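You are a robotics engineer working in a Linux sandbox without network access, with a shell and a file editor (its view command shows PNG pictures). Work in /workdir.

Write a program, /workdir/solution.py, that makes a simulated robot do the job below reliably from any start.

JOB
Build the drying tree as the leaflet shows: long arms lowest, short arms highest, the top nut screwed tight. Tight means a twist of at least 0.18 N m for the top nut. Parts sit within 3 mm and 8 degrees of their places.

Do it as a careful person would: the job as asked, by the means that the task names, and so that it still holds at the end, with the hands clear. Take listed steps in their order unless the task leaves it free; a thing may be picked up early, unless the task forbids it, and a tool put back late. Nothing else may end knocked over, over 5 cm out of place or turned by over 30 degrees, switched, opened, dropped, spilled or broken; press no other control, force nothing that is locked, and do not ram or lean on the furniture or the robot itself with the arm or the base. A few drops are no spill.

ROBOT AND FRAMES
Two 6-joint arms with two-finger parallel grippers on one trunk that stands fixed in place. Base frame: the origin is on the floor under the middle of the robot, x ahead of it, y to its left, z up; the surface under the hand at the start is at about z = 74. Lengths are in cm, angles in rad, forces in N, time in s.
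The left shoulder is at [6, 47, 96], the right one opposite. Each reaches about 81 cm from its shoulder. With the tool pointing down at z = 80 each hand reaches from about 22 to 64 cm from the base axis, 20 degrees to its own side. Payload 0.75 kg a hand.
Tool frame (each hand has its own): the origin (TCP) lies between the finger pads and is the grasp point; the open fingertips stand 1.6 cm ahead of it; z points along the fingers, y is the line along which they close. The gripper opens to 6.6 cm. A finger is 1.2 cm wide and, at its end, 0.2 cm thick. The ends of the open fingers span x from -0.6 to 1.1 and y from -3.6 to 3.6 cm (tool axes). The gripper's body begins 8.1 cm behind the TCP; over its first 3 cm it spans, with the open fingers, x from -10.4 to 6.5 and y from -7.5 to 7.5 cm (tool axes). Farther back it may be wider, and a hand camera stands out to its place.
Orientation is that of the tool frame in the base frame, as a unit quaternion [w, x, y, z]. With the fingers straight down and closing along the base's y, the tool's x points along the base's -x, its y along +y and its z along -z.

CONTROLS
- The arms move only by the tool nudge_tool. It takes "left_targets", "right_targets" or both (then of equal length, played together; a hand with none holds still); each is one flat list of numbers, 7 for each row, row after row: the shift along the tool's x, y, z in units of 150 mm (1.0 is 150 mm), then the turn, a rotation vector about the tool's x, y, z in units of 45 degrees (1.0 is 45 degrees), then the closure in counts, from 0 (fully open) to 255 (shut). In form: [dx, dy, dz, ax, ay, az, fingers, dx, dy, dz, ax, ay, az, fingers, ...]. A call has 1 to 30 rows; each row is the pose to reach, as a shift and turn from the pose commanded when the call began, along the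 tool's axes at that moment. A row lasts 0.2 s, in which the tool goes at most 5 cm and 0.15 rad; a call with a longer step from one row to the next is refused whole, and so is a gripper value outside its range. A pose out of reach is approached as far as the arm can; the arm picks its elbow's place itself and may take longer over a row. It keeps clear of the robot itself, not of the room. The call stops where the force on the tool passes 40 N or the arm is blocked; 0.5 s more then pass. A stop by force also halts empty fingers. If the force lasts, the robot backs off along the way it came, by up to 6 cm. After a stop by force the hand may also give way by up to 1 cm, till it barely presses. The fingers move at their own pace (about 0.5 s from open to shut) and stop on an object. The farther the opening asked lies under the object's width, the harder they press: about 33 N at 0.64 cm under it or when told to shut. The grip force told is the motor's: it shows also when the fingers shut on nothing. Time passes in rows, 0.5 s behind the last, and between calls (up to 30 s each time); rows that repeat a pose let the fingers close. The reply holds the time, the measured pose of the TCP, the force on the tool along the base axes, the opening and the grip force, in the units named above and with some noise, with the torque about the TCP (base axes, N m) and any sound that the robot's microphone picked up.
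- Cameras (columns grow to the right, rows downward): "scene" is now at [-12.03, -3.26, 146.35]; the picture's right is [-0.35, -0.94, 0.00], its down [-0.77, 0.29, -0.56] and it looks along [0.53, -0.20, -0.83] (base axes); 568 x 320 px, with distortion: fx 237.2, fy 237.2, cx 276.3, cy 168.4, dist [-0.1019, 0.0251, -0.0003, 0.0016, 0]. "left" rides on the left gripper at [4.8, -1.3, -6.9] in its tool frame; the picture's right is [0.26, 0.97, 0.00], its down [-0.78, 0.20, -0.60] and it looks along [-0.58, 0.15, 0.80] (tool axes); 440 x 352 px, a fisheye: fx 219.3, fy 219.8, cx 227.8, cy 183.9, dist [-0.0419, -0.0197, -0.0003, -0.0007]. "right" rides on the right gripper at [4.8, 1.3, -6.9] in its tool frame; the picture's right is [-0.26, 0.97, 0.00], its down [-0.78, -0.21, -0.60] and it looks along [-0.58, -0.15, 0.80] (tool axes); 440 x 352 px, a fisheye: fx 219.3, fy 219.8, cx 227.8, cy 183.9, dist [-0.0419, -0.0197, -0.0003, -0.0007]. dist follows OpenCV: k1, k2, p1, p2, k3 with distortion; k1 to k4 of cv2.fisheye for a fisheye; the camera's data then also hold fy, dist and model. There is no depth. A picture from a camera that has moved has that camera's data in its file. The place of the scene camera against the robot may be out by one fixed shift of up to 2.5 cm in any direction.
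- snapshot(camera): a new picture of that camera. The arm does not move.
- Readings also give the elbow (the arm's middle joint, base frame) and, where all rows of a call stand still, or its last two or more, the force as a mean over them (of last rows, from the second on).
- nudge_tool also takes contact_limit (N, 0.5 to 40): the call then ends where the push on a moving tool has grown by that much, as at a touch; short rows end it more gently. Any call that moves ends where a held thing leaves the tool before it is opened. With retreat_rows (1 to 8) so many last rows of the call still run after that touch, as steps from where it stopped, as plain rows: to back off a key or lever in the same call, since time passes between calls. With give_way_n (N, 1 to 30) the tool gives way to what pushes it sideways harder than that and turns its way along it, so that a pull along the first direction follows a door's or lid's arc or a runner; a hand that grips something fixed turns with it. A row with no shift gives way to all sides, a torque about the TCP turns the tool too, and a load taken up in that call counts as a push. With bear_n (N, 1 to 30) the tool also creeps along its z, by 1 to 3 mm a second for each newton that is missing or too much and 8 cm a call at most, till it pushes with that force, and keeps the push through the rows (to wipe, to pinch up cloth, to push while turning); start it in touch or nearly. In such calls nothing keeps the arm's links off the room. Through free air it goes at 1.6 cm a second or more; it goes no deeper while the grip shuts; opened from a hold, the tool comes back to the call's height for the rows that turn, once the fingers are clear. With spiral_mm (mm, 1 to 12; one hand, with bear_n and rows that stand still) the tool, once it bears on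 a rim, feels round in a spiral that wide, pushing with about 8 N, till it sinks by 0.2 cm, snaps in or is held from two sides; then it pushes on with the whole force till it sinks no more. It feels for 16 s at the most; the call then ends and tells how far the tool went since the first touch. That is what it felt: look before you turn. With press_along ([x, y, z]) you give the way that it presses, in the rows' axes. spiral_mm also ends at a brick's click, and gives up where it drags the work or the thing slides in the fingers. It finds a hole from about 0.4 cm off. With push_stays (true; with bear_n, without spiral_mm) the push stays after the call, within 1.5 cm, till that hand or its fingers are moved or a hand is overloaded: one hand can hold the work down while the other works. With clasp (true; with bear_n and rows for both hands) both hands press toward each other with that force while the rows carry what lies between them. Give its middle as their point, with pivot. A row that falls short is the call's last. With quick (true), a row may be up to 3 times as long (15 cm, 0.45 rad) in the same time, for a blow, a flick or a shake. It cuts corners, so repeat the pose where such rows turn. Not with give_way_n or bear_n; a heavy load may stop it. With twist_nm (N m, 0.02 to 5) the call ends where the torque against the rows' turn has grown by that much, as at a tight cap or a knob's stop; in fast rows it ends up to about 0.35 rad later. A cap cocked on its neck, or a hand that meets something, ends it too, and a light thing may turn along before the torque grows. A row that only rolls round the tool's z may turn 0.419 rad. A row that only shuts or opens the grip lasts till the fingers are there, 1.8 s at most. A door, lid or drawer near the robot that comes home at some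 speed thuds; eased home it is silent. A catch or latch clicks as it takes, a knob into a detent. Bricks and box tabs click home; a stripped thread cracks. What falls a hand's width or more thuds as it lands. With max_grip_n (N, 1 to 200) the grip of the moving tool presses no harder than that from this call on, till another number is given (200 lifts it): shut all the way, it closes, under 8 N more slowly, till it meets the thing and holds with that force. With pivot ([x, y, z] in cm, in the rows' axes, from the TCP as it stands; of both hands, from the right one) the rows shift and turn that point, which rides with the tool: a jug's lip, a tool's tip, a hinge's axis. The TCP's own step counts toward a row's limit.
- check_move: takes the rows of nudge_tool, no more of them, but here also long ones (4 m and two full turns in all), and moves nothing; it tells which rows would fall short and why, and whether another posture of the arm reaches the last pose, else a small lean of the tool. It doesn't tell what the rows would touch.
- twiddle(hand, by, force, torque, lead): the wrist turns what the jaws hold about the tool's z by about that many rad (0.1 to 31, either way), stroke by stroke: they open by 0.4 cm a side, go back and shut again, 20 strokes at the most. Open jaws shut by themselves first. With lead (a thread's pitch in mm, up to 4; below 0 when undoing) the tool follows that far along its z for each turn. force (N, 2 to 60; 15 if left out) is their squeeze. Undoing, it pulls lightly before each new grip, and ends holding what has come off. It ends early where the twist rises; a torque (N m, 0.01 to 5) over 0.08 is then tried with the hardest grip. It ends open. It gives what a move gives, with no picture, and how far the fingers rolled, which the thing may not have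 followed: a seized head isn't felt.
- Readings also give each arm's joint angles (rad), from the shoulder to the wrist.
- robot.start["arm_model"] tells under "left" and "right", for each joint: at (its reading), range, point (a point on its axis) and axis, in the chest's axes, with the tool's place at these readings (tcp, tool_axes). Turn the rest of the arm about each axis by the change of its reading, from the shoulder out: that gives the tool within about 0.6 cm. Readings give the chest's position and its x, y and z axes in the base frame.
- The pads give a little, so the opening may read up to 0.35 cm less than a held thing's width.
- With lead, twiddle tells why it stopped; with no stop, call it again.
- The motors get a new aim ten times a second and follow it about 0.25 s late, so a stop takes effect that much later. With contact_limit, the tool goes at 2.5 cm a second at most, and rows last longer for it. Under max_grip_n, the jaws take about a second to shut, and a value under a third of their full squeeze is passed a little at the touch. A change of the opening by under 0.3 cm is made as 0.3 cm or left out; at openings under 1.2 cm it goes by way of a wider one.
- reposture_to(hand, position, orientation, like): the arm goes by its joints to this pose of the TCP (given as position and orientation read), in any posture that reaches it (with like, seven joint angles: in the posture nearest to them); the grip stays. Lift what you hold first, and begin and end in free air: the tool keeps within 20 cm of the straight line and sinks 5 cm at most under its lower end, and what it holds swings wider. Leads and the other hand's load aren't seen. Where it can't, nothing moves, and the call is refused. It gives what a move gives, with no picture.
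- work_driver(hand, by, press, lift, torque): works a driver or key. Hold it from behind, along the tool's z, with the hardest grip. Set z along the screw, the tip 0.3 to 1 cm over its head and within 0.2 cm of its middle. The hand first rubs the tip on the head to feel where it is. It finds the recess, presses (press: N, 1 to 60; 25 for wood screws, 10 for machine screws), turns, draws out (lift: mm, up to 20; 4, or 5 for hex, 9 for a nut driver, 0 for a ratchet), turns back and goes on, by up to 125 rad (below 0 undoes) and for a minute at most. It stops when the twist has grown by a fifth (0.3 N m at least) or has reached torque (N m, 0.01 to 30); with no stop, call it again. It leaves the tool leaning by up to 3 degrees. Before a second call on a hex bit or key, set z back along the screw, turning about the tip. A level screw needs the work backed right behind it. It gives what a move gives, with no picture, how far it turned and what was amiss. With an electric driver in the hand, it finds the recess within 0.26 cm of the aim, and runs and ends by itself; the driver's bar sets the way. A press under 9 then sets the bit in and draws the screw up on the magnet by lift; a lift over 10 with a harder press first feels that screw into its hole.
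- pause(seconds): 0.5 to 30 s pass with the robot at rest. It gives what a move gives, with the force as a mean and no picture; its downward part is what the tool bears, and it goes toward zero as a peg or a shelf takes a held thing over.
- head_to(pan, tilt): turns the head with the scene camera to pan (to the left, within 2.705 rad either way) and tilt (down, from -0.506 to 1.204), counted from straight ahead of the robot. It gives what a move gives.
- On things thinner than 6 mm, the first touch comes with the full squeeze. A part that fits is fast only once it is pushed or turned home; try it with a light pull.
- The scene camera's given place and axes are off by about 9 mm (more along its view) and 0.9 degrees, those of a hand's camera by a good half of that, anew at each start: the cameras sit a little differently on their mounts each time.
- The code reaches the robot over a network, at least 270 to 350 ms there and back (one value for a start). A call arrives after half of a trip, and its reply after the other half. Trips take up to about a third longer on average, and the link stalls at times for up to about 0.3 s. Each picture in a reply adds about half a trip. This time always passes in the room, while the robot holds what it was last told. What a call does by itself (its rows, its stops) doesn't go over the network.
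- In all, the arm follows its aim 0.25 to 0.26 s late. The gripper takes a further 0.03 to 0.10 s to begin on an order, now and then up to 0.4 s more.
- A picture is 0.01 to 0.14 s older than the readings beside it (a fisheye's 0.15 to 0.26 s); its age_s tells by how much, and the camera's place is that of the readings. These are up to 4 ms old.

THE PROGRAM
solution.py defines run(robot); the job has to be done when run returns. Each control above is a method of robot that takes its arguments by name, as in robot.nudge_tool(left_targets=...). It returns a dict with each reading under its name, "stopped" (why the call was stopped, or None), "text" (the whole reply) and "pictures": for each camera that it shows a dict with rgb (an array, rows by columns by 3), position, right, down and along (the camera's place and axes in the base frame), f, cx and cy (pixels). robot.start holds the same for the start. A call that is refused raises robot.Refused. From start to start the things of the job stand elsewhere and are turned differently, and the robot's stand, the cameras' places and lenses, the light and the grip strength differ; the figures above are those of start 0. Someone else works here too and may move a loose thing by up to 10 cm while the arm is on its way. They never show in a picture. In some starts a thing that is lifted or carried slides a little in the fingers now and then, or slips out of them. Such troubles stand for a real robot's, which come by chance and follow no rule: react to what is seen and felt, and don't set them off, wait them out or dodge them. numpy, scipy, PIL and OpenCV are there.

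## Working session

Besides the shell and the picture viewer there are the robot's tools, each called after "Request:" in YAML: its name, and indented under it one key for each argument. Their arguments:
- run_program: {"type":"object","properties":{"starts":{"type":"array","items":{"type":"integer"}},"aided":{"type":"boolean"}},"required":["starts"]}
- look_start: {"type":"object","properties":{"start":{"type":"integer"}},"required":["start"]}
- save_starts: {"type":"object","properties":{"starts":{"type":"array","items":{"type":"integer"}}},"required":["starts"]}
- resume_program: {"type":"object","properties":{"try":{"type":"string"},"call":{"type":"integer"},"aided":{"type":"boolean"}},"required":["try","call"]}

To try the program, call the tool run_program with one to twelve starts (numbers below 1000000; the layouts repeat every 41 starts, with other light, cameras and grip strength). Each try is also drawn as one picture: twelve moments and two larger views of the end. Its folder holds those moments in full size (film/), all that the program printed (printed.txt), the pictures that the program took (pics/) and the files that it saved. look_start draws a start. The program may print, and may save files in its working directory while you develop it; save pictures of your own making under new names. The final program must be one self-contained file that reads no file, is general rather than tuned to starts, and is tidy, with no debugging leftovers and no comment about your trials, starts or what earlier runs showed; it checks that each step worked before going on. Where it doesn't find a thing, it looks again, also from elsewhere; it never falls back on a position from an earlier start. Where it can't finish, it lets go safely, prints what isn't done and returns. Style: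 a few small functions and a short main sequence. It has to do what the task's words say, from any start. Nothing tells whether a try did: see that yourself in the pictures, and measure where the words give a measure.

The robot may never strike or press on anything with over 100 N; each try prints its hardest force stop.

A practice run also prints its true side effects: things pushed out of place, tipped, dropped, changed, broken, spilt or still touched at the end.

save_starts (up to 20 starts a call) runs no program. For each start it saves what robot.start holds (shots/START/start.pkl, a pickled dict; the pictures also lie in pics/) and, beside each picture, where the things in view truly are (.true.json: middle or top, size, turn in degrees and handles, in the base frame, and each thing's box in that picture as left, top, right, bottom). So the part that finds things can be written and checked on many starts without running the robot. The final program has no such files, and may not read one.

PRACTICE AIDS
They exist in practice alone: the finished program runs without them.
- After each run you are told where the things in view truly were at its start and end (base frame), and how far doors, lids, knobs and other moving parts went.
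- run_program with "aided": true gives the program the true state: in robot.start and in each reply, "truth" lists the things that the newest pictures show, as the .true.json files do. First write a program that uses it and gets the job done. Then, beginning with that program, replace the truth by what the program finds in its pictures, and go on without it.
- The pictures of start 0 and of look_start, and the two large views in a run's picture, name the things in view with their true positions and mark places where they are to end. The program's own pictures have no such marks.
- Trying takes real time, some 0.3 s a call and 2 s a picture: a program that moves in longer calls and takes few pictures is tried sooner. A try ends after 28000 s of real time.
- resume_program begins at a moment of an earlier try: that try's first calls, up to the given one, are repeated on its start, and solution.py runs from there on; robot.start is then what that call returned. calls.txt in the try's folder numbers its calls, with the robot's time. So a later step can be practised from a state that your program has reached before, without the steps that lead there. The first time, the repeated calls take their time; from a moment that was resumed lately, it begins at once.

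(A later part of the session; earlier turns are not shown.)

```bash
cd /workdir && cat src/p9_main.py src/p8c_planning.py
```

```text
# ------------------------------------------------------------------ the job

def place_foot(scene):
    foot = next((part for part in scene.parts if part.kind == "foot"), None)
    if foot is None:
        raise Trouble("no foot has been found")
    site = choose_site(scene, foot)
    way = way_to(foot, site)
    scene.planned = completed([Part("foot", site)]) + way
    clear_away(scene, lambda: on_the_way(scene, way))
    for _ in range(10):
        miss = off_site(foot, site)
        drag(scene, foot, nudged(foot.T, foot.T[:3, 3], miss / np.ceil(length(miss) / 8)))
        miss = off_site(foot, site)
        if length(miss[:2]) < 0.9 and abs(miss[5]) < 0.19:
            return scene.tree.append(foot)
    raise Trouble("the foot does not come to its site")


def add_part(scene, kind):
    """Makes room for the next part, fetches it and fits it."""
    scene.planned = completed(scene.tree)
    stage = scene.planned[:ORDER.index(kind) + 4 if "arm" in kind else len(scene.tree) + 1]
    clear_away(scene, lambda: shut_in(scene, [part for part in scene.loose if part.kind != kind], stage))
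    for _ in range(2):
        hand = fetch(scene, kind)
        part, (base, places) = hand.held, next_places(scene, kind)
        place = fitting(scene, hand, kind, (base, places), hand.grip, hand.hold, SLACK)[1]
        if put_on(scene, hand, base, place):
            part.T = base.T @ place
            return scene.tree.append(part)
    raise Lost(part, f"does not go onto the {base.kind}")


def find_on_tree(scene, kind):
    """Looks whether a missing part of the next kind sits in its place after all."""
    base, places = seating(scene.tree, kind)
    hand, spots = scene.nearest_hand(base), np.array([carry(base.T @ place, 0.5 * UP) for place in places])
    for view in look_over(scene, hand, spots, 1, facing(scene, hand, spots, (14, 20), (0.4, 1.2))):
        views = stem_views(scene, hand, spots[0] - 0.5 * UP, view)
        measure_stem(scene, hand, base, places[0], views)
        for place in places[:4]:
            part = Part(kind, base.T @ place)
            height, share = height_left(scene, part, base, place, views)
            if share > 0.5:
                scene.parts.append(part)
                return scene.tree.extend([part] if height < 0.3 else [])


def recover(scene, trouble):
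    """Empties the hands and looks at how things stand now; a part that fell, was lost twice or was left on the tree is sought anew."""
    if isinstance(trouble, Lost):
        scene.tries[trouble.part, Lost] += 1 + isinstance(trouble, Dropped)
    while scene.holder:
        set_down(scene, scene.holder)
    for part in scene.loose:
        if scene.tries[part, Lost] > 1 or Bulk(scene.tree).distance(part.T[None, :3, 3]) < 1.5:
            scene.parts.remove(part)
    views = look_again(scene, trouble.part.middle if isinstance(trouble, Lost) else None)
    if 0 < len(scene.tree) < len(ORDER) and ORDER[len(scene.tree)] in missing(scene.parts):
        find_on_tree(scene, ORDER[len(scene.tree)])
    find_parts(views, scene.parts, scene.free, stances=(upright, toppled), shakes=6)
    if len(scene.tree) == 1:  # the bare foot may have left its site
        scene.tree.clear()


def build(scene):
    """The leaflet's next step, tried again after each trouble."""
    trouble = None
    for _ in range(10):
        try:
            if trouble:
                recover(scene, trouble)
            if not scene.tree:
                place_foot(scene)
            return add_part(scene, ORDER[len(scene.tree)]) if len(scene.tree) < len(ORDER) else screw_down(scene)
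        except Trouble as new:
            trouble = new
    raise trouble


def withdraw(scene):
    """Puts down what the hands hold and takes them clear."""
    for hand in scene.hands:
        with suppress(Trouble):
            if hand.held:
                set_down(scene, hand)
        with suppress(Trouble):
            hand.held = None
            hand.jaws(OPEN)
            park(scene, hand)


def run(robot):
    scene = Scene(robot)
    try:
        survey(scene)
        while not scene.tight:
            build(scene)
    except Trouble as trouble:
        print(f"Not finished: {trouble}. Still to do: {', '.join([*ORDER[len(scene.tree):], 'tightening the nut'])}.")
    withdraw(scene)


# ------------------------------------------------------------------ planning the tree and the room for it

HANDOVER, HOPELESS = 2.0, 9.0  # the strain of passing a part on, and of having to put it down again
SLACK = 0.35  # how much of the planned margins a part's true seat in the jaws may use up


def seating(tree, kind):
    """The part of a tree that the next one of a kind goes onto, and the places on it that are still free."""
    base = [part for part in tree if part.kind in (["hub"] if "arm" in kind else ["foot", "post", "top post"])][-1]
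    return base, [place for place in places_on(base, kind)
                  if all(length(gap(part.T, base.T @ place)[:3]) > 1 for part in tree if part.kind == kind)]


def completed(tree):
    """The tree as it will be."""
    tree = list(tree)
    for kind in ORDER[len(tree):]:
        base, places = seating(tree, kind)
        tree.append(Part(kind, base.T @ places[0]))
    return tree


def handy(hand, part, foot):
    """Whether a hand is near enough to the foot to fit a part; an arm it can always pass on."""
    return "arm" in part.kind or length((foot.T[:3, 3] - hand.shoulder)[:2]) < {"nut": 49, "dish": 69}.get(part.kind, 62)


def lifting_room(scene, part):
    """For some ways to lift a part straight up if no other lay about: the hand, and the balls that it passes through."""
    if getattr(part, "lifted_from", None) is not part.T:
        ways, part.lifted_from, part.rooms = pickings(scene.imagined(without=scene.loose), part), part.T, []
        for hand in scene.hands:
            own = [grip for _, its_hand, grip in ways if its_hand is hand]
            for grip in own[:6] + own[6::len(own) // 18 + 1]:
                T = part.T @ inverse(grip.hold)
                tools = [backed(T, 4.5), *(raised(T, height) for height in (0, 4, 8, 12))]
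                balls = [hand.balls(joints_for(hand.side, tool), min(grip.width + SPARE, OPEN)) for tool in tools]
                part.rooms.append((hand, np.vstack([np.r_[some[:-14:2], some[-14:-3]] for some in balls])))
    return part.rooms


def shut_in(scene, parts, tree):
    """Those of some parts that a tree would keep from being lifted straight up by a hand that can use them."""
    bulk = Bulk(tree)

    def free(part):
        rising = np.vstack([part.skin[::2] + height * UP for height in np.arange(0, 16, 1.5)])
        return bulk.distance(rising).min() > 0.7 and any(
            handy(hand, part, tree[0]) and (bulk.distance(room[:, :3]) - room[:, 3]).min() > 1.1 for hand, room in part.rooms)

    return [part for part in parts if lifting_room(scene, part) and not free(part)]


def next_places(scene, kind):
    """The base for the next part of a kind, and those places on it that shut in the fewest of its fellows."""
    built = scene.planned[:ORDER.index(kind, len(scene.tree))]
    base, places = seating(built, kind)
    if "arm" in kind and base in scene.tree:
        fellows = [part for part in scene.loose if part.kind == kind]
        harm = [len(shut_in(scene, fellows, built + [Part(kind, base.T @ place)])) for place in places]
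        places = [place for place, count in zip(places, harm) if count == min(harm)]
    return base, places


def fitting(scene, hand, kind, seat, grip, hold, slack=0.0):
    """The strain of fitting a part that is held so on a seat (a base and places), and the easiest of those places."""
    base, places = seat
    goals = [base.T @ place for place in places]
    total, k = placing(Space(scene, hand, [hand.fellow.held], NOTHING), grip, hold, goals, mouths_of(base, kind)[0], slack)
    return (total if grip.fits else np.inf), places[k]


def fitting_grips(scene, kind, slack=0.0):
    """For each hand the grips with which it can fit the next part of a kind, easiest first, with their strain."""
    seat, found = next_places(scene, kind), {}
    for hand in scene.hands:
        strains = [(grip, fitting(scene, hand, kind, seat, grip, grip.hold, slack)[0]) for grip in grips(kind) if grip.fits]
        found[hand] = dict(sorted((pair for pair in strains if pair[1] < np.inf), key=lambda pair: pair[1]))
    return found if slack or any(found.values()) else fitting_grips(scene, kind, SLACK)


def rating(scene, kind):
    """A function that tells how much work is left once a hand has a part of this kind in some grip."""
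    usable = fitting_grips(scene, kind)

    @cache
    def ranking(hand, passes):
        return sorted((grip for grip in grips(kind) if work(hand, grip, passes) < HOPELESS), key=lambda grip: work(hand, grip, passes))

    @cache
    def work(hand, grip, passes=2 * ("arm" in kind)):
        if grip in usable[hand] or not passes:
            leaning = max(0.72 + grip.hold[2, 2], 0) + 0.6 * (not grip.stands)  # it is easiest to stand up from above
            return usable[hand].get(grip, HOPELESS + 8 * leaning)
        return next((HANDOVER + work(hand.fellow, taken, passes - 1) for taken in ranking(hand.fellow, passes - 1)
                     if room_between(hand, grip.hold, grip.width, taken) > 1.3), HOPELESS)

    return work


# ------------------------------------------------------------------ moving loose parts

def covered(scene, part):
    rising = np.vstack([part.skin + height * UP for height in np.arange(0.7, 4, 0.7)])
    return Bulk([other for other in scene.parts if other is not part]).distance(rising).min() < -0.2


def liftings(scene, parts, work=lambda hand, grip: 0):
    """The ways to lift one of some parts, best first; a way that has been tried counts as worse."""
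    ways = [(total + work(hand, grip) + scene.tries[part, hand, grip] + 0.5 * scene.tries[part, hand], hand, part, grip)
            for part in parts if not covered(scene, part) for total, hand, grip in pickings(scene, part)]
    return sorted(ways, key=lambda way: way[0])


def lift(scene, ways, parts):
    """Picks a part up in the best of some ways; if there is none, picks up what is in the way of the parts."""
    if not ways:
        others = [part for part in scene.loose if part.kind != "foot" and part not in parts]
        near = sorted(others, key=lambda part: Bulk(parts).distance(part.skin).min())[:5]
        groups = [[part] for part in near] + [near[:count] for count in range(2, 6)]
        ways = next(filter(None, (liftings(scene.imagined(without=group), parts) and liftings(scene, group) for group in groups)), [])
    if not ways:
        raise NoWay(f"no hand can get at the {parts[0].kind}")
    _, hand, part, grip = ways[0]
    take_from_table(scene, hand, part, grip)
    hand.glide(raised(hand.tool, 3.5), speed=0.8)


def free_spots(scene, hand, margin, drop):
    """Places for the held part that the hand reaches, clear of all things and of the planned tree: (strain, part there).

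    The fingertips may meet the table first, so that the part has a small drop. What can roll is kept from the front and the back.
    """
    kind, chance, space = hand.held.kind, scene.chance, Space(scene, hand, other=NOTHING)
    empty, planned, ways = space.fitted(hand.width + SPARE), Bulk(scene.planned), rests(kind)
    for _ in range(8000):
        yaw, roll = chance.uniform(-np.pi, np.pi, 2) * [1, "arm" not in kind]
        part = Part(kind, pose(chance.uniform((26, -58, 0), (64, 58, 0)), yaw * UP) @ ways[chance.integers(len(ways))] @ spin(2, roll))
        T, skin = part.T @ inverse(hand.hold), part.skin
        if T[2, 2] < 0 and hand.room(joints_for(hand.side, T)) > 0.08 and skin[:, 0].min() > 25 and abs(skin[:, 1]).max() < 59:
            room = min(space.bulk.distance(skin).min(), planned.distance(skin).min(), space.gaps(layer(0, skin), table=False).min())
            if room > margin and (total := strain(empty, (raised(T, drop), backed(T, 3.5), raised(T, 3)), (0.05, 0.7, 0.7))) < np.inf:
                total += 0.25 * max(7 - room, 0) + 0.01 * length(part.middle - hand.held.middle) + 5 * part.fallen
                yield total + 0.06 * max(abs(part.middle[0] - 45) - 7, 0) * kind.endswith(("post", "nut")), part


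def hindrance(scene, part):
    """How much a part would be in the way of lifting the loose ones; one that it shuts in altogether counts as 1."""
    bulk, near = Bulk([part]), [other for other in scene.loose if other.kind != "foot" and length(other.middle - part.middle) < 28]
    return sum(np.mean([(bulk.distance(room[:, :3]) - room[:, 3]).min() < 1.1 for _, room in other.rooms]) ** 2
               for other in near if lifting_room(scene, other))


def best_spot(scene, hand):
    """Where the held part is out of the way and easy to fetch when its turn comes, or else easy for the other hand to move on."""
    kind, work = hand.held.kind, rating(scene, hand.held.kind)
    stage = scene.planned[:len(ORDER) - 1 - ORDER[::-1].index(kind)]
    now, then = scene.imagined(without=[hand.held]), scene.imagined(stage[len(scene.tree):], [hand.held])

    def fetching(part):
        later = not shut_in(then, [part], stage)
        return 5 * (not later) + min([way[0] for way in liftings(then if later else now, [part], work)], default=20)

    for margin, drop in ((2, 0.2), (0.7, 0.3), (0.7, 1)):
        if spots := sorted(itertools.islice(free_spots(scene, hand, margin, drop), 200), key=lambda spot: spot[0]):
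            across = sorted(spots, key=lambda spot: spot[0] + 0.2 * length(spot[1].middle - hand.fellow.shoulder))
            spots = sorted(spots[:60], key=lambda spot: spot[0] + 4 * hindrance(scene, spot[1]))
            outside = itertools.islice((spot for spot in spots if not shut_in(then, [spot[1]], stage)), 10)
            return min([*outside, *across[:8]], key=lambda spot: spot[0] + 4 * hindrance(scene, spot[1]) + fetching(spot[1]))[1].T
    raise NoWay(f"there is no room to put the {kind} down")


def set_down(scene, hand):
    """Puts the held part on the table."""
    part = hand.held
    park(scene, hand.fellow)
    check_hold(scene, hand, [scene.look(hand)])
    goal = raised(best_spot(scene, hand), 0.05)
    travel(scene, hand, joints_for(hand.side, raised(goal, 3) @ inverse(hand.hold)))
    check_hold(scene, hand, [scene.look(hand)])
    hand.glide(raised(goal, 0.6), hand.hold)
    hand.settle(goal, hand.hold)
    let_go(hand, SPARE)
    part.T = raised(goal, -0.05)


def clear_away(scene, in_the_way):
    """Sets parts aside for as long as a function names some that are in the way; none is moved more than thrice."""
    while parts := [part for part in in_the_way() if scene.tries[part] < 3]:
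        ways = sorted(liftings(scene, parts), key=lambda way: not handy(way[1], way[2], scene.planned[0]))
        scene.tries.update([ways[0][2]] if ways else parts)
        with suppress(NoWay):
            lift(scene, ways, parts)
        if scene.holder:
            set_down(scene, scene.holder)


def fetch(scene, kind):
    """Gets a part of this kind into a hand that can fit it; those that the tree would shut in come first."""
    for _ in range(10):
        hand = scene.holder
        if hand is None:
            parts, work = [part for part in scene.loose if part.kind == kind], rating(scene, kind)
            if not parts:
                raise Trouble(f"no {kind} has been found")
            lift(scene, liftings(scene, shut_in(scene, parts, scene.planned), work) or liftings(scene, parts, work), parts)
        elif hand.held.kind != kind:
            set_down(scene, hand)
        elif fitting(scene, hand, kind, next_places(scene, kind), hand.grip, hand.hold, SLACK)[0] < np.inf:
            return hand
        elif not ("arm" in kind and hand_over(scene, hand, partial(rating(scene, kind), hand.fellow))):
            set_down(scene, hand)
    raise Trouble(f"the {kind} cannot be taken so that it can be fitted")


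# ------------------------------------------------------------------ the foot's site

REACH = 46.5  # how far from its shoulder a hand can turn the nut on the finished tree


def off_site(foot, site):
    """The shift and the turn that take the foot to a site; an eighth of a turn more or less serves as well."""
    x, y, *_, turn = gap(foot.T, site)
    return np.array([x, y, 0, 0, 0, (turn + np.pi / 8) % (np.pi / 4) - np.pi / 8])


def way_to(foot, site):
    """The foot at some points of the straight way to a site."""
    way = off_site(foot, site)
    return [Part("foot", nudged(foot.T, foot.T[:3, 3], way * share)) for share in np.linspace(1, 0, int(length(way[:2]) / 3) + 1, False)]


def on_the_way(scene, way):
    """The loose parts that the foot, or the hand on it, would meet on a way."""
    bulk = Bulk(way)
    return [part for part in scene.loose
            if part.kind != "foot" and bulk.distance(part.skin).min() < (2 if "post" in part.kind else 0.8)]


def choose_site(scene, foot):
    """Where the foot is to stand: within a hand's reach for the nut, no arm pointing at its shoulder, little to clear away."""
    sites, space = [], Space(scene.imagined(without=scene.parts), scene.hands[0], other=NOTHING)
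    for hand, far, bearing in itertools.product(scene.hands, (REACH, REACH - 1.5, REACH - 3), np.arange(0.3, 1.1, 0.025)):
        bearing *= MIRROR[hand.side][1, 1]
        place = hand.shoulder[:2] + far * spin(2, bearing)[:2, 0]
        for yaw in bearing + np.array([1, 3]) * np.pi / 8:
            turn = (yaw - screw(foot.T)[5] + np.pi / 4) % (np.pi / 2) - np.pi / 4
            site = pose((*place, TABLE), (screw(foot.T)[5] + turn) * UP)
            way = way_to(foot, site)
            if place[0] > 30.5 and space.gaps(np.array([(*part.T[:2, 3], TABLE + 1, 8) for part in way]), table=False).min() > 0.5:
                sites.append((0.04 * length(place - foot.T[:2, 3]) + 0.7 * abs(turn)
                              + 0.12 * length(place - hand.fellow.shoulder[:2]) + 2 * (hand.side == "left"), site))
    best = (np.inf, None)
    for cost, site in sorted(sites, key=lambda pair: pair[0]):
        if cost < best[0]:
            tree, others = completed([Part("foot", site)]), [part for part in scene.loose if part.kind not in ("foot", "dish")]
            early = [part for part in others if part.kind == "long arm"]
            moved = {*on_the_way(scene, way_to(foot, site)), *shut_in(scene, early, tree[:4]),
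                     *shut_in(scene, [part for part in others if part not in early], tree)}
            best = min(best, (cost + sum(3 if "arm" in part.kind and part.T[2, 2] > 0.9 else 1 for part in moved), site),
                       key=lambda pair: pair[0])
    if best[1] is None:
        raise NoWay("the foot cannot be slid to within reach")
    return best[1]


def drag(scene, foot, goal):
    """Slides the foot, which is too heavy to carry, by its collar; the jaws close along the way that it goes."""
    way, ways = gap(foot.T, goal), []
    for total, hand, grip in pickings(scene, foot):
        start, end = foot.T @ inverse(grip.hold), goal @ inverse(grip.hold)
        total += strain(Space(scene, hand, [foot], NOTHING).fitted(grip.width + SPARE), (end, backed(end, 3.5)), (0.05, 0.7))
        if total < np.inf and abs(joints_for(hand.side, start) - joints_for(hand.side, end)).max() < 1.5:
            ways.append((total + 3 * abs(start[:3, 0] @ unit(way[:3])) + 0.3 * scene.tries[foot, hand, grip], hand, grip))
    if not ways:
        raise NoWay("no hand can slide the foot")
    _, hand, grip = min(ways, key=lambda way: way[0])
    take_from_table(scene, hand, foot, grip)
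    start, pull = foot.T, 4 * UP + 3 * unit(way[:3])
    way = gap(start, goal) * [1, 1, 1, 1, 1, 1.6]  # the pads slip on the collar as they turn it
    for share in [*np.linspace(0, 1, int(max(length(way[:3]) / 1.3, abs(way[5]) / 0.1)) + 2)[1:], 1, 1, 1]:
        to = nudged(start, start[:3, 3], way * share)
        aim = joints_for(hand.side, to @ inverse(hand.hold))
        aim += FRICTION * np.sign(aim - hand.q) + hand.effort(pull, hand.hold)
        hand.play(np.linspace(hand.q + hand.lead, aim, 6)[1:], pressing=True)
        miss = gap(foot.T, to)[:3] * [1, 1, 0]
        pull = (pull + miss).clip(-16, 16)
        if share == 1 and length(miss) < 0.4:
            break
    let_go(hand, SPARE)
    foot.T = pose((*foot.T[:2, 3], TABLE), screw(foot.T)[5] * UP)
    examine(scene, hand, foot, leeway((0.6, 0.6, 0.2), (0.005, 0.005, 0.3)))
```

```bash
cd /workdir && cat src/p7_scene.py
```

```text
# ------------------------------------------------------------------ keeping clear of things

PLATE_EDGE, PLATE_TOP = 19.0, 83.5  # the plate that carries the arms
SIDE = 90.0  # the hands stay within this to the left and right, clear of the wall and the next table
NOTHING = np.zeros((0, 4))
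BLANKET = (TABLE + 13, np.zeros(SPOTS.shape[:2]))  # covers parts whose place is not known
HIGH = TABLE + 18  # the tool passes over every loose part at this height
BASES = np.array(beads([6], (-47, 47), (86, 93), 10.5))


class Scene:
    """The hands and all that is known of the table: the parts, and other things as (top, distance map)."""

    def __init__(self, robot):
        self.robot = robot
        self.hands = [Hand(robot, "left"), Hand(robot, "right")]
        self.hands[0].fellow, self.hands[1].fellow = self.hands[::-1]
        self.parts, self.tree, self.tight = [], [], False
        self.planned = []  # the finished tree; while the foot is not at its site, also the way there
        self.tries = Counter()
        self.things = [(TABLE + 30, (66 - SPOTS[..., 0]).clip(0))]
        self.chance = np.random.default_rng(0)

    @property
    def loose(self):
        """The parts that lie about."""
        return [part for part in self.parts if part not in self.tree + [hand.held for hand in self.hands]]

    @property
    def free(self):
        """The map of the spots that are neither in a thing nor next to a tall one."""
        return np.all([distance > 0.05 * (top - TABLE) for top, distance in self.things], axis=0)

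    @property
    def holder(self):
        return next((hand for hand in self.hands if hand.held), None)

    def nearest_hand(self, part):
        return min(self.hands, key=lambda hand: length(hand.shoulder - part.middle))

    def imagined(self, parts=(), without=(), things=()):
        """The scene as it would be with some more parts and things, and without some parts."""
        scene = copy(self)
        scene.parts, scene.things = [part for part in self.parts if part not in without] + [*parts], self.things + [*things]
        return scene

    def look(self, hand):
        """A picture from a hand's camera; what the hand holds is masked out, but shows in the picture's `inside`."""
        view = View(self.robot.snapshot(camera=hand.side)["pictures"][hand.side], hand, hand.fellow.balls())
        if hand.held:
            view, inside = view.without([hand.held]), view.riding()
            view.inside = inside
        return view


class Space:
    """Where one arm may go while the other stands still, or is as given; at first as the hand is now."""

    def __init__(self, scene, hand, ignore=(), other=None):
        self.scene, self.hand = scene, hand
        self.bulk = Bulk([part for part in scene.parts if part is not hand.held and part not in ignore])
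        self.other = hand.fellow.balls() if other is None else other
        self.width, self.load = hand.width, carry(hand.hold, hand.held.shape.skin) if hand.held else NOTHING[:, :3]

    def fitted(self, width, load=NOTHING[:, :3]):
        """The same space for a hand with its jaws at some width and some points between them."""
        space = copy(self)
        space.width, space.load = min(width, OPEN), load
        return space

    def gaps(self, balls, table=True):
        points, cell = balls[:, :3], cell_of(balls)
        x, y, z = points.T
        gaps = [z - TABLE * table, SIDE - abs(y), np.maximum(x - PLATE_EDGE, z - PLATE_TOP), self.bulk.distance(points)]
        gaps += [np.hypot(distance[cell], (z - top).clip(0)) for top, distance in self.scene.things]
        if len(self.other):
            gaps.append((cdist(points, self.other[:, :3]) - self.other[:, 3]).min(1))
        return np.minimum.reduce(gaps) - balls[:, 3]

    def clearance(self, q):
        """How near the arm, or its load, comes to anything; far below zero if the posture is out of reach."""
        if self.hand.room(q) < -0.03:
            return -9.0
        balls = self.hand.balls(q, self.width)
        load = layer(0.1, carry(tool_at(self.hand.side, q), self.load))
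        outer, own = np.r_[balls[:-14], load], np.r_[balls[-9:], BASES]
        itself = (cdist(outer[:, :3], own[:, :3]) - own[:, 3] - outer[:, 3:]).min()
        return min(self.gaps(np.r_[balls[:-3], load]).min(), itself)

    def advance(self, start, end, margin):
        """How far the straight way from one posture to another keeps the margin, as a share of it."""
        far, safe, done = abs(end - start) @ [70, 70, 50, 28, 38, 20] + 1e-9, 0.0, 0.0
        while safe < far:
            spare = self.clearance(start + (end - start) * done / far) - margin
            if spare < 0:
                break
            safe, done = done, min(done + max(1.5 * spare, 0.8), far)
        return safe / far

    def route(self, goal, margin):
        """Postures that lead to the goal, a long way high up; the margin is given up only where there is no other way."""
        long = length(gap(self.hand.tool, tool_at(self.hand.side, goal))[:2]) > 13
        first, last = (self.way_out(q, margin, long) for q in (self.hand.read.clip(JOINT_LOW, JOINT_HIGH) + self.hand.offset, goal))
        if self.clearance(first[-1]) < 0.1:
            first = self.least_bad_way_out(first[-1])
        for share in (1, 0.7, 0.4):
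            its_margin = min(share * margin, *(self.clearance(end[-1]) - 0.05 for end in (first, last)))
            if its_margin > 0 and (middle := self.search(first[-1], last[-1], its_margin)):
                return first[1:] + self.shortened(middle, its_margin) + last[-2::-1]
        raise NoWay(f"no free way for the {self.hand.side} hand")

    def way_out(self, q, margin, climb):
        """From a posture that is low or near something, a straight move to one that is not."""
        tight, T = self.clearance(q), tool_at(self.hand.side, q)
        ways = (UP, unit(UP - T[:3, 2]), -T[:3, 2], *np.eye(3)[:2], *-np.eye(3)[:2])
        steps = [way * (HIGH - T[2, 3]) / way[2] for way in ways if climb and way[2] > 0.5 and T[2, 3] < HIGH - 2]
        for step in steps + [far * way for far in (2, 4, 7) for way in ways if tight < margin + 0.6 * climb]:
            end = joints_for(self.hand.side, pose(step) @ T)
            if self.clearance(end) > margin * (1 + 0.3 * climb) and self.advance(q, end, min(tight, 1) - 0.15) == 1:
                return [q, end]
        return [q]

    def least_bad_way_out(self, q):
        """From a posture that seems to touch something, the straight move that frees it best."""
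        T = tool_at(self.hand.side, q)
        ends = [self.hand.toward(pose(far * unit(UP - lean * T[:3, 2] + aside)) @ T)
                for far in (4, 8) for lean in (0, 3) for aside in (0, *np.eye(3)[:2], *-np.eye(3)[:2])]
        ends += [end + self.scene.chance.normal(0, (0.03, 0.06, 0.06, 0.1, 0.1, 0.2)) for end in ends * 4]
        return [q, max(map(self.hand.reachable, ends),
                       key=lambda end: sum(min(self.clearance(between), 0.5) for between in np.linspace(q, end, 9)))]

    def search(self, start, goal, margin):
        """A free way between two postures: straight, over things, or by two trees of random steps that grow together."""
        def grow(tree, aim):
            path = min(tree, key=lambda path: length(path[-1] - aim))
            share = self.advance(path[-1], aim, margin)
            if share == 1 or share * length(aim - path[-1]) > 0.08:
                tree.append(path + [aim if share == 1 else path[-1] + 0.8 * share * (aim - path[-1])])
                return tree[-1][-1]

        for lift in np.outer((0, 0.1, 0.2, 0.35, 0.5), np.eye(6)[1]):
            path = [start, start - lift, goal - lift, goal]
            if all(self.advance(a, b, margin) == 1 for a, b in zip(path, path[1:])):
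                return path
        chance, side, trees, new = self.scene.chance, self.hand.side, [[[start]], [[goal]]], goal
        for turn in range(500):
            tree = trees[turn % 2]
            if new is not None and grow(tree, new) is new:
                return trees[0][-1] + trees[1][-1][-2::-1]
            place = chance.uniform((20, -65, 90), (55, 10, 125)) * MIRROR[side].diagonal()[:3]
            aims = (joints_for(side, looking(place, chance.uniform(-3, 3), *chance.normal(0, 0.6, 2))),
                    tree[chance.integers(len(tree))][-1] + chance.normal(0, (0.3, 0.3, 0.3, 0.6, 0.5, 0.8)))
            new = grow(tree, aims[chance.integers(2)])

    def shortened(self, path, margin):
        for skip in range(len(path) - 1, 1, -1):
            for k in range(len(path) - skip):
                if self.advance(path[k], path[k + skip], margin) == 1:
                    return self.shortened(path[:k + 1] + path[k + skip:], margin)
        return path[1:]


def travel(scene, hand, goal, margin=2.0):
    for posture in Space(scene, hand).route(goal, margin):
        hand.follow([posture])


def park(scene, hand):
    """Takes a hand out to its own side."""
    mirror = MIRROR[hand.side]
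    for height in (100, 108):
        q = joints_for(hand.side, mirror @ looking((32, -60, height), -0.4) @ mirror)
        if abs(q - hand.q).max() < 0.1:
            return
        if Space(scene, hand).clearance(q) > 2:
            return travel(scene, hand, q)


# ------------------------------------------------------------------ choosing where to look from

GAZE = spin(1, 0.3)  # turns the tool so that the picture's free middle points along z


def insight(view, T, spots, bulk):
    """What a picture from the camera pose T tells of each spot: a 3 x 3 information matrix."""
    sight = spots - T[:3, 3]
    seen = pick_out(view.clear, view.project(spots, T)) * ~bulk.hides(spots, T[:3, 3], 0).any(1)
    way = unit(sight)
    return (seen * np.minimum(1, (22 / length(sight)) ** 2))[:, None, None] * (np.eye(3) - way[:, None] * way[..., None])


def facing(scene, hand, spots, distances, rises=(0.7, 1.5)):
    """Random tool poses from which the camera looks at one of the spots."""
    chance = scene.chance
    for _ in range(6000):
        gaze = looking(spots[chance.integers(len(spots))], chance.uniform(-np.pi, np.pi), np.pi / 2 - chance.uniform(*rises))
        yield gaze @ pose((0, 0, -chance.uniform(*distances))) @ spin(2, chance.normal(0, 0.5)) @ GAZE @ pose(-hand.mount[:3, 3])


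def viewpoints(scene, hand, spots, count, poses, known, margin, apart):
    """Those postures for some tool poses from which the camera adds most to what known pictures tell of the spots."""
    space, choices = Space(scene, hand), []
    blank = known[0] if hand.held and known else hand.blank
    for T in poses:
        q = joints_for(hand.side, T)
        eye = T @ hand.mount
        if hand.room(q) > 0.08 and eye[0, 3] > PLATE_EDGE and space.clearance(q) > margin:
            sight = insight(blank, eye, spots, space.bulk)
            way = unit(spots - eye[:3, 3])
            along = np.einsum("sk,bk->sb", way, space.other[:, :3] - eye[:3, 3]).clip(0, length(spots - eye[:3, 3])[:, None])
            blocked = (length(eye[:3, 3] + along[..., None] * way[:, None] - space.other[:, :3]) < space.other[:, 3] + 0.5).any(1)
            choices.append((q, sight * ~blocked[:, None, None], eye[:3, 3]))
            if len(choices) >= 120 + 30 * count:
                break
    told, chosen = sum((insight(view, view.T, spots, space.bulk) for view in known), 0.15 * np.eye(3)), []
    while choices and len(chosen) < count:
        q, sight, eye = max(choices, key=lambda choice: np.log(np.linalg.det(told + choice[1])).mean())
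        told, chosen = told + sight, chosen + [q]
        choices = [choice for choice in choices if length(choice[2] - eye) > apart]
    return chosen


def look_over(scene, hand, spots, count, poses=None, known=(), margin=3.0, apart=10.0):
    """Pictures of some spots from several sides."""
    poses = poses or facing(scene, hand, spots, (24, 32))
    postures, views = viewpoints(scene, hand, spots, count, poses, known, margin, apart), []
    while postures:
        with suppress(NoWay):
            travel(scene, hand, postures.pop(np.argmin([abs(q - hand.q).max() for q in postures])), 0.7 * margin)
            views.append(scene.look(hand))
    return views


def look_round(scene, spots, count, known=()):
    """Pictures of some spots on the table, from high up; each hand takes its own side and the middle."""
    views = []
    for hand in scene.hands:
        hand.jaws(OPEN)
        park(scene, hand)
    for hand in scene.hands:
        own = spots[carry(MIRROR[hand.side], spots)[:, 1] < 20]
        if len(own) > 0.2 * len(spots):
            views += look_over(scene.imagined(things=[BLANKET]), hand, own, count, known=[*known, *views])
            park(scene, hand)
    return views


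# ------------------------------------------------------------------ keeping track of the parts

WHOLE_TABLE = layer(TABLE + 1.5, np.mgrid[22:76:4, -74:75:4].reshape(2, -1).T)


def survey(scene):
    """Calibrates the hands and finds all parts and obstacles; what is unclear is looked at again."""
    hands, parts, views = scene.hands, scene.parts, look_round(scene, WHOLE_TABLE, 13)
    for hand in hands:
        own = [view for view in views if view.hand is hand]
        hand.white, hand.vivid = palette(own)
        hand.mount = true_mount(own)
    rough = rough_offsets(hands, views)
    for doubt in (0.5, 0.2):
        find_parts(views, parts, groups=("foot", "dish", "hub"))
        calibrate(hands, parts + [part for part in rough if part.kind in missing(parts)], views, doubt)
    for _ in range(3):
        parts[:] = [part for part in parts if "arm" not in part.kind]
        spots = unexplained(views, parts)
        views += look_round(scene, np.r_[spots[spots[:, 0] < 68], WHOLE_TABLE[::3]], 6, views)
        calibrate(hands, parts, views, 0.2)
        scene.things = obstacles(views, parts)
        find_parts(views, parts, scene.free)
        if not missing(parts):
            break
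    calibrate(hands, parts, views, 0.2)
    scene.things = obstacles(views, parts)


def find_tree(scene, views):
    """Corrects the pose of the tree, which may have been pushed."""
    tree, about = scene.tree, scene.tree[0].T[:3, 3]
    guesses = [nudged(np.eye(4), about, np.r_[found.T[:2, 3] - about[:2], 0, turn * UP])
               for found in round_parts(upright([tree[:2][-1].kind], views, scene.loose, scene.free), views, scene.loose)[:1]
               for turn in np.arange(-4, 4) * np.pi / 16]
    best = refit(tree, best_views(about, views, 5), tied(tree, about, leeway((1, 1, 0.2), (0.01, 0.01, 0.2))), scene.parts,
                 guesses=guesses, view_leeway=VIEW_LEEWAY)
    for part, found in zip(tree, best.parts if best.share > 0.4 else ()):
        part.T = found.T


def look_again(scene, place=None):
    """Looks round a place, then all over the table; forgets the parts that have gone, finds the missing ones, gives the pictures."""
    near, pictures = [] if place is None else [(WHOLE_TABLE[length(WHOLE_TABLE[:, :2] - place[:2]) < 15], 5)], []
    for spots, count in [*near, (WHOLE_TABLE, 13)]:
        views = look_round(scene, spots, count) if len(spots) else []
        pictures += views
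        shown = [part for part in scene.loose if views and cdist(spots, [part.middle]).min() < 10]
        if shown:
            calibrate(scene.hands, shown, views, 0.02, scene.tree)
        if scene.tree and len(best_views(scene.tree[0].middle, views, 3)) == 3:
            find_tree(scene, views)
        for part in shown:
            good, seen, _ = support(part, best_views(part.middle, views, 6), scene.parts)
            if good < 0.4 * seen - 10:
                scene.parts.remove(part)
        find_parts(views, scene.parts, scene.free, stances=(upright, toppled))
        if views and not missing(scene.parts):
            break
    return pictures
```

```bash
cd /workdir && cat src/p8b_handling.py
```

```text
# ------------------------------------------------------------------ taking and passing a part

def lookalikes(part):
    """Moves after which most of a part's edges lie where they did."""
    slides = [pose((far, 0, 0)) for far in (-1.6, -0.8, 0.8, 1.6) if "arm" in part.kind]
    turns = [spin(2, k * np.pi / 8) for k in (-1, 1, 2) if part.shape.turns == 4]
    return [part.T @ move @ inverse(part.T) for move in slides + turns]


def find_near(scene, part, views, its_leeway):
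    """Corrects a part's pose by some pictures from close by; the newest of them must show it, too."""
    guesses = [nudged(np.eye(4), part.middle, step) for step in scene.chance.multivariate_normal(np.zeros(6), its_leeway, 24)]
    best = refit([part], views, its_leeway, scene.parts, lookalikes(part), guesses)
    if best.share < 0.42 or not best.still_there:
        raise Lost(part, "is not where it was seen")
    part.T = best.parts[0].T


def close_views(scene, hand, spots, first, margin):
    """A picture of some spots, with two more from a little aside, or from far enough to see past the dish."""
    far = 14 if hand.held and hand.held.kind == "dish" else 5
    asides = [hand.tool @ pose(step) for step in scene.chance.uniform((-far, -far, -4), (far, far, 1), (600, 3))]
    return [first] + look_over(scene, hand, spots + 0.2 * unit(first.eye - spots), 2, asides, [first], margin, apart=3)


def examine(scene, hand, part, its_leeway):
    """Corrects the pose of the part before a hand, by pictures from there and from aside; gives the pictures."""
    first = scene.look(hand)
    find_near(scene, part, [first], its_leeway)
    views = close_views(scene, hand, part.skin, first, 1.8)
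    find_near(scene, part, views, its_leeway)
    if "arm" in part.kind and part in scene.loose:  # from afar, its peg may have been taken for its tip
        end_for_end = part.T @ pose((part.shape.high[0, 0] - 0.6, 0, 1.2)) @ spin(1, np.pi) @ inverse(part.T)
        part.T = refit([part], views, its_leeway, scene.parts, [end_for_end], doubt=2).parts[0].T
    return views


def squared(hold, grip):
    """The pose nearest to a hold in which the part lies flat between the pads."""
    return nudged(grip.hold, PAD, screw(pose(-PAD) @ hold @ inverse(grip.hold) @ pose(PAD)) * [1, 0, 1, 0, 1, 0])


def take(scene, hand, part, grip, its_leeway):
    """Looks at a part from close by, closes the jaws on it and checks that they hold it."""
    def before(far):
        posture = joints_for(hand.side, part.surfaced @ inverse(grip.hold))
        if Space(scene, hand, [part]).fitted(grip.width + SPARE).clearance(posture) < -0.3:
            raise NoWay(f"the {part.kind} cannot be taken as it lies now")
        return backed(part.T @ inverse(grip.hold), far)

    if hand.closure:
        hand.jaws(OPEN, max_grip_n=200)
    travel(scene, hand, joints_for(hand.side, before(4.5)))
    views = examine(scene, hand, part, its_leeway)
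    if length(gap(hand.tool, before(4.5)) * [1, 1, 1, 8, 8, 8]) > 2:
        travel(scene, hand, joints_for(hand.side, before(4.5)), 1.2)
    hand.closure = 255 * max(1 - (grip.width + SPARE) / OPEN, 0)
    hand.glide(before(2.4), speed=0.6)
    find_near(scene, part, views + [scene.look(hand)], its_leeway)
    hand.glide(before(1.0), speed=0.6)
    if hand.settle(before(0) @ pose(PAD), pose(PAD)):
        hand.jaws(0)
    if abs(hand.width + 0.09 - grip.width) > min(0.1 + 0.06 * grip.width, 0.3):
        hand.jaws(grip.width + SPARE)
        hand.glide(backed(hand.tool, 4), speed=1)
        raise Lost(part, "was missed by the jaws")
    hand.held, hand.grip, hand.hold = part, grip, squared(inverse(hand.tool) @ part.T, grip)


def let_go(hand, spare=1.0, far=3.5):
    """Opens the jaws a little and draws back."""
    hand.held = None
    hand.relax()
    hand.jaws(hand.grip.width + spare)
    hand.glide(backed(hand.tool, far), speed=0.8)


def take_from_table(scene, hand, part, grip):
    scene.tries.update([(part, hand), (part, hand, grip)])
    park(scene, hand.fellow)
    take(scene, hand, part, grip, leeway((0.8, 0.8, 0.25), 0.15 if part.fallen == 1 else (0.02, 0.02, 0.1)))


def check_hold(scene, hand, views):
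    """Measures how the part sits in the jaws, if the pictures show that."""
    part = Part(hand.held.kind, squared(hand.hold, hand.grip))
    about_pads = tied([part], PAD, leeway((0.25, 0.03, 0.25), (0, 0.1, 0.005)), 0.3)
    guesses = [nudged(np.eye(4), PAD, step) for step in scene.chance.normal(0, (0.5, 0, 0.5, 0, 0.25, 0), (25, 6))]
    slides = lookalikes(part) if "arm" in part.kind else [pose(-far * part.T[:3, 2]) for far in (0.7, 1.4) if "post" in part.kind]
    best = refit([part], [view.inside for view in views], about_pads, (), slides, guesses, doubt=6.5)
    hand.hold = (best.parts[0] if best.share > 0.42 else part).T
    hand.held.T = hand.tool @ hand.hold


def best_meeting(scene, giver, work):
    """The giver's posture and the other hand's grip for an easy handover after which the least work is left."""
    taker, part = giver.fellow, giver.held
    wanted = [grip for grip in grips(part.kind) if work(grip) < HOPELESS and room_between(giver, giver.hold, giver.width, grip) > 0.8]
    for _, group in itertools.groupby(sorted(wanted, key=work), lambda grip: work(grip) // HANDOVER):
        if ways := list(itertools.islice(meetings(scene, giver, list(group)), 50)):
            return min(ways, key=lambda way: way[0] + work(way[2]) + scene.tries[part, taker, way[2]])[1:]


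def hand_over(scene, giver, work):
    """Passes the held part to the other hand; tells whether it did."""
    taker, part = giver.fellow, giver.held
    for _ in range(3):
        park(scene, taker)
        check_hold(scene, giver, [scene.look(giver)])
        posture, grip = best_meeting(scene, giver, work) or (None, None)
        if grip is None:
            break
        scene.tries[part, taker, grip] += 1
        try:
            travel(scene, giver, posture)
            check_hold(scene, giver, [scene.look(giver)])
            take(scene, taker, part, grip, leeway(0.5, 0.03))
        except (Lost, NoWay):
            if not giver.held:
                raise
            continue
        let_go(giver, SPARE)
        park(scene, giver)
        return True
    return False


# ------------------------------------------------------------------ fitting a part onto another

SEARCH = [(0, 0)] * 2 + [0.1 * np.sqrt(1 + 0.7 * k) * spin(2, 2.4 * k)[:2, 0] for k in range(30)]


def places_on(base, kind):
    """Where a part belongs on its base, in every way that it fits; the nut belongs where its thread takes."""
    if "arm" in kind:
        return HOLES
    height = {"dish": 1.2, "hub": 7.5, "nut": 10.3}.get(kind, 3.0 if base.kind == "foot" else 9.5)
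    count = SHAPES[kind].turns or 12
    return [pose((0, 0, height), (0, 0, ("post" in kind) * np.pi / 4 + 2 * np.pi * k / count)) for k in range(count)]


def mouths_of(base, kind):
    """How high over its place a part meets each rim that it has to pass, the highest first."""
    tops = base.shape.high[::-1, -1] - places_on(base, kind)[0][2, 3]
    return [1.8] if "arm" in kind else list(tops[tops > 0.5])


def stem_at(scene, seat):
    """The parts of the tree's stem that are next to a point."""
    return [part for part in scene.tree if "arm" not in part.kind and Bulk([part]).distance(seat[None]) < 2]


def stem_views(scene, hand, seat, first):
    """Pictures of the stem round a seat."""
    spots = np.vstack([part.skin for part in stem_at(scene, seat)])
    return close_views(scene, hand, spots[(length(spots[:, :2] - seat[:2]) < 3.5) & (spots[:, 2] > seat[2] - 0.45)], first, 1.1)


def measure_stem(scene, hand, base, place, views):
    """Corrects the tree's pose by some pictures of the stem round a place."""
    seat = (base.T @ place)[:3, 3]
    group, others = stem_at(scene, seat), [part for part in scene.parts if part is not hand.held]
    best = refit(group, views, tied(group, seat, leeway((0.6, 0.6, 0.3), (0.025, 0.025, 0.05))), others,
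                 lookalikes(base) * (base.kind == "foot"), map(pose, scene.chance.normal(0, (1, 1, 0), (16, 3))))
    if best.share < 0.4:
        raise Lost(base, "is not where it was seen")
    moved = pose((best.parts[group.index(base)].T @ place)[:3, 3] - seat)
    for part in scene.tree:
        part.T = best.parts[group.index(part)].T if part in group else moved @ part.T


def line_up(scene, hand, base, place, mouth):
    """Takes the held part over its place, and measures it and its base."""
    travel(scene, hand, joints_for(hand.side, raised(base.T @ place @ inverse(hand.hold), mouth + 1.5)))
    view = scene.look(hand)
    check_hold(scene, hand, [view])
    view.clear = view.inside.without([Part(hand.held.kind, hand.hold)]).clear
    views = stem_views(scene, hand, (base.T @ place)[:3, 3], view)
    measure_stem(scene, hand, base, place, views)
    check_hold(scene, hand, views)
    travel(scene, hand, joints_for(hand.side, raised(base.T @ place @ inverse(hand.hold), mouth + 1.2)), 0.6)


def height_over(goal, hand):
    return (inverse(goal) @ hand.held.T)[2, 3]


def peck(hand, aim):
    """Lifts the held part clear of a rim, sets it straight and lowers it onto an aim; gives where it stops, seen from there."""
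    for lead in 0.013 + 0.005 * np.arange(6):
        if height_over(aim, hand) < 0.3:
            hand.dip(aim, hand.hold, -0.45, lead)
    if length(gap(hand.held.T, aim)[3:5]) > 0.045:
        hand.glide(aim @ pose((0, 0, 0.6)), hand.hold, speed=0.3)
    hand.dip(aim, hand.hold, 0.7, wiggle=0.04)
    return (inverse(aim) @ hand.held.T)[:3, 3]


def slide(hand, goal, wiggles=(0, 0.05, 0.05)):
    """Lowers the held part along the goal's axis; where it sticks, it is wiggled and pushed harder."""
    stalls = 0
    while stalls < 3 and (left := height_over(goal, hand)) > (0.08 if stalls == 0 else -0.3):
        aside = (inverse(goal) @ hand.held.T)[:2, 3] / 2
        to = goal @ pose((*aside, max(left - 0.7, -0.2 if stalls == 0 else left - 0.3)))
        aims = [hand.reachable(hand.toward(to @ spin(2, wiggles[stalls] * way) @ inverse(hand.hold)))
                for way in ((0, 1, 1, 0, -1, -1, 0, 0.5, -0.5, 0, 0) if stalls else (0, 0, 0))]
        lead = FRICTION * np.tanh((aims[-1] - hand.q) / 0.003) + hand.effort(-UP * (1 + 2.5 * stalls), hand.hold)
        hand.play([(hand.q + aims[0]) / 2 + lead] + [aim + lead for aim in aims], pressing=True)
        stalls = stalls + 1 if left - height_over(goal, hand) < 0.1 else 0


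def sinks(hand, mouth, level):
    """Urges the held part on where it has begun to drop over a rim; tells whether it gets below a level."""
    here = (inverse(mouth) @ hand.held.T)[:3, 3]
    hand.dip(mouth @ pose(here), hand.hold, 0.5, wiggle=0.04)
    if height_over(mouth, hand) > level:
        slide(hand, mouth @ pose((*here[:2], level - 0.2)), (0, 0.05, 0.11))
    return height_over(mouth, hand) < level


def thread(hand, mouth):
    """Pecks about with the held part till it drops over a rim; tells whether it did."""
    hand.glide(mouth @ pose((0, 0, 0.6)), hand.hold, speed=0.3)
    heights, level, strays = [], -1.2 if "arm" in hand.held.kind else -0.95, 0
    if hand.held.kind == "nut":  # it drops so little that the stud's tip has to be felt first
        heights.append(peck(hand, mouth @ pose((0, 0.6, 0)))[2])
        level = heights[0] - 0.36
    for aside in SEARCH[:32 if hand.held.kind == "dish" else 14]:
        rim = np.clip(np.percentile(heights or [0.1], 75), -0.5, 0.5)
        *astray, height = peck(hand, mouth @ pose((*aside, rim)))
        if height < -0.18 and sinks(hand, mouth, level):
            return length(gap(mouth, hand.held.T)[:2]) < 0.75
        heights.append(rim + height)
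        strays += length(astray) > 0.6 or height > 0.6
        if strays > 2:
            break
    return False


def height_left(scene, part, base, place, views):
    """How high a part that was let go sits over its place, measured against the stem; and how well it is borne out there."""
    seat = (base.T @ place)[:3, 3]
    group = [part, *stem_at(scene, seat)]
    together = tied(group, seat, leeway(0.3, 0.03))
    together[:6, :6] += tied([part], seat, leeway((0.01, 0.01, 0.3), 0.03))
    trials = [Trial(group, [base.T @ place @ pose((0, 0, height)), *(other.T for other in group[1:])], views, together, scene.parts, reach)
              for height, reach in ((0, 4), (0, 9), (0.6, 9), (1.4, 9), (2.4, 9))]
    best = max(trials, key=lambda trial: trial.merit + 3 * (trial in trials[:2]))
    part.T = best.parts[0].T
    return (inverse(best.parts[group.index(base)].T @ place) @ part.T)[2, 3], best.shares[0]


def push_home(scene, hand, base, place):
    """Slides the held part down to its place and lets go; if it sits higher then, it is taken again. Tells whether it is home."""
    part = hand.held
    for _ in range(2):
        slide(hand, base.T @ place)
        *astray, felt = (inverse(base.T @ place) @ part.T)[:3, 3]
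        if length(astray) > 0.9 and felt > 0.6:
            break
        let_go(hand)
        views = [scene.look(hand)]
        seen, share = height_left(scene, part, base, place, views)
        if abs(seen) > 0.17 or share < 0.55:
            views = stem_views(scene, hand, (base.T @ place)[:3, 3], views[0])
            if share < 0.55:
                measure_stem(scene, hand, base, place, views)
            seen, share = height_left(scene, part, base, place, views)
        if share < 0.4 or seen < -0.5:
            raise Lost(part, "has not stayed on the tree")
        if min(seen, np.average([seen, felt], weights=[len(views), 1.5])) < 0.26:
            return True
        take(scene, hand, part, hand.grip, leeway(0.15, 0.02))
    return False


def put_on(scene, hand, base, place):
    """Fits the held part and tells whether that worked; if it is still in the hand, it is lifted clear again."""
    mouths = mouths_of(base, hand.held.kind)
    line_up(scene, hand, base, place, mouths[0])
    try:
        if not all(thread(hand, base.T @ place @ pose((0, 0, mouth))) for mouth in mouths):
            return False
        if hand.held.kind != "nut":
            return push_home(scene, hand, base, place)
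        stroke(hand)
        let_go(hand, OPEN, OVER_NUT)
        return True
    finally:
        if hand.held:
            hand.glide(raised(hand.held.T, mouths[0] + 1.3 - height_over(base.T @ place, hand)), hand.hold, speed=0.3)


# ------------------------------------------------------------------ screwing the nut down

STROKE = 2.0  # the wrist rolls so far to either side
OVER_NUT = 1.7  # the hand lifts so far to roll back
TIGHT = 0.42  # N m; less the wrist's friction, this is still well over the twist that is asked for


def stroke(hand):
    """Turns the nut with a light grip as far as the wrist goes; tells whether it ran free."""
    hand.held = None
    hand.jaws(0, max_grip_n=10)
    return hand.width > 3 and hand.roll(np.clip(STROKE - hand.rolled, 0.1, 2 * STROKE), twist_nm=0.12)


def tighten(hand):
    """Turns the nut with a firm grip, in small steps; tells whether it has come tight."""
    hand.jaws(0, max_grip_n=200)
    twists = [0]
    while len(twists) < 70 and min(twists[-2:]) < TIGHT and hand.width > 3:
        hand.roll(0.015)
        twists.append(hand.twist)
    return min(twists[-2:]) >= TIGHT and hand.width > 3


def reach_round(scene, hand, nut, margin):
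    """Sets the open jaws round the nut's knob, rolled back for a stroke; tells whether they got there."""
    def pads(height):
        x, y, _ = nut.middle - hand.shoulder
        return looking(carry(nut.T, 2.6 * UP) + height * UP, np.arctan2(y, x) + STROKE)

    travel(scene, hand, hand.toward(pads(OVER_NUT) @ pose(-PAD)), margin)
    find_near(scene, nut, [scene.look(hand)], leeway((0.8, 0.8, 0.15), 0.02))
    hand.glide(pads(1.3), pose(PAD))
    hand.glide(pads(0.5), pose(PAD))
    return hand.settle(pads(0), pose(PAD))


def screw_down(scene):
    """Runs the nut down its thread, stroke by stroke, and tightens it when it has met the hub."""
    nut, hub, free = scene.tree[-1], scene.tree[-6], True
    hand = scene.nearest_hand(nut)
    for count in range(24):
        if reach_round(scene, hand, nut, 0.8 if count else 2):
            down = not free and (count > 11 or (inverse(hub.T) @ nut.T)[2, 3] < 2.3)
            scene.tight = down and tighten(hand)
            free = not scene.tight and stroke(hand)
        let_go(hand, OPEN, OVER_NUT)
        if scene.tight:
            return
    raise Trouble("the nut does not come tight")
```

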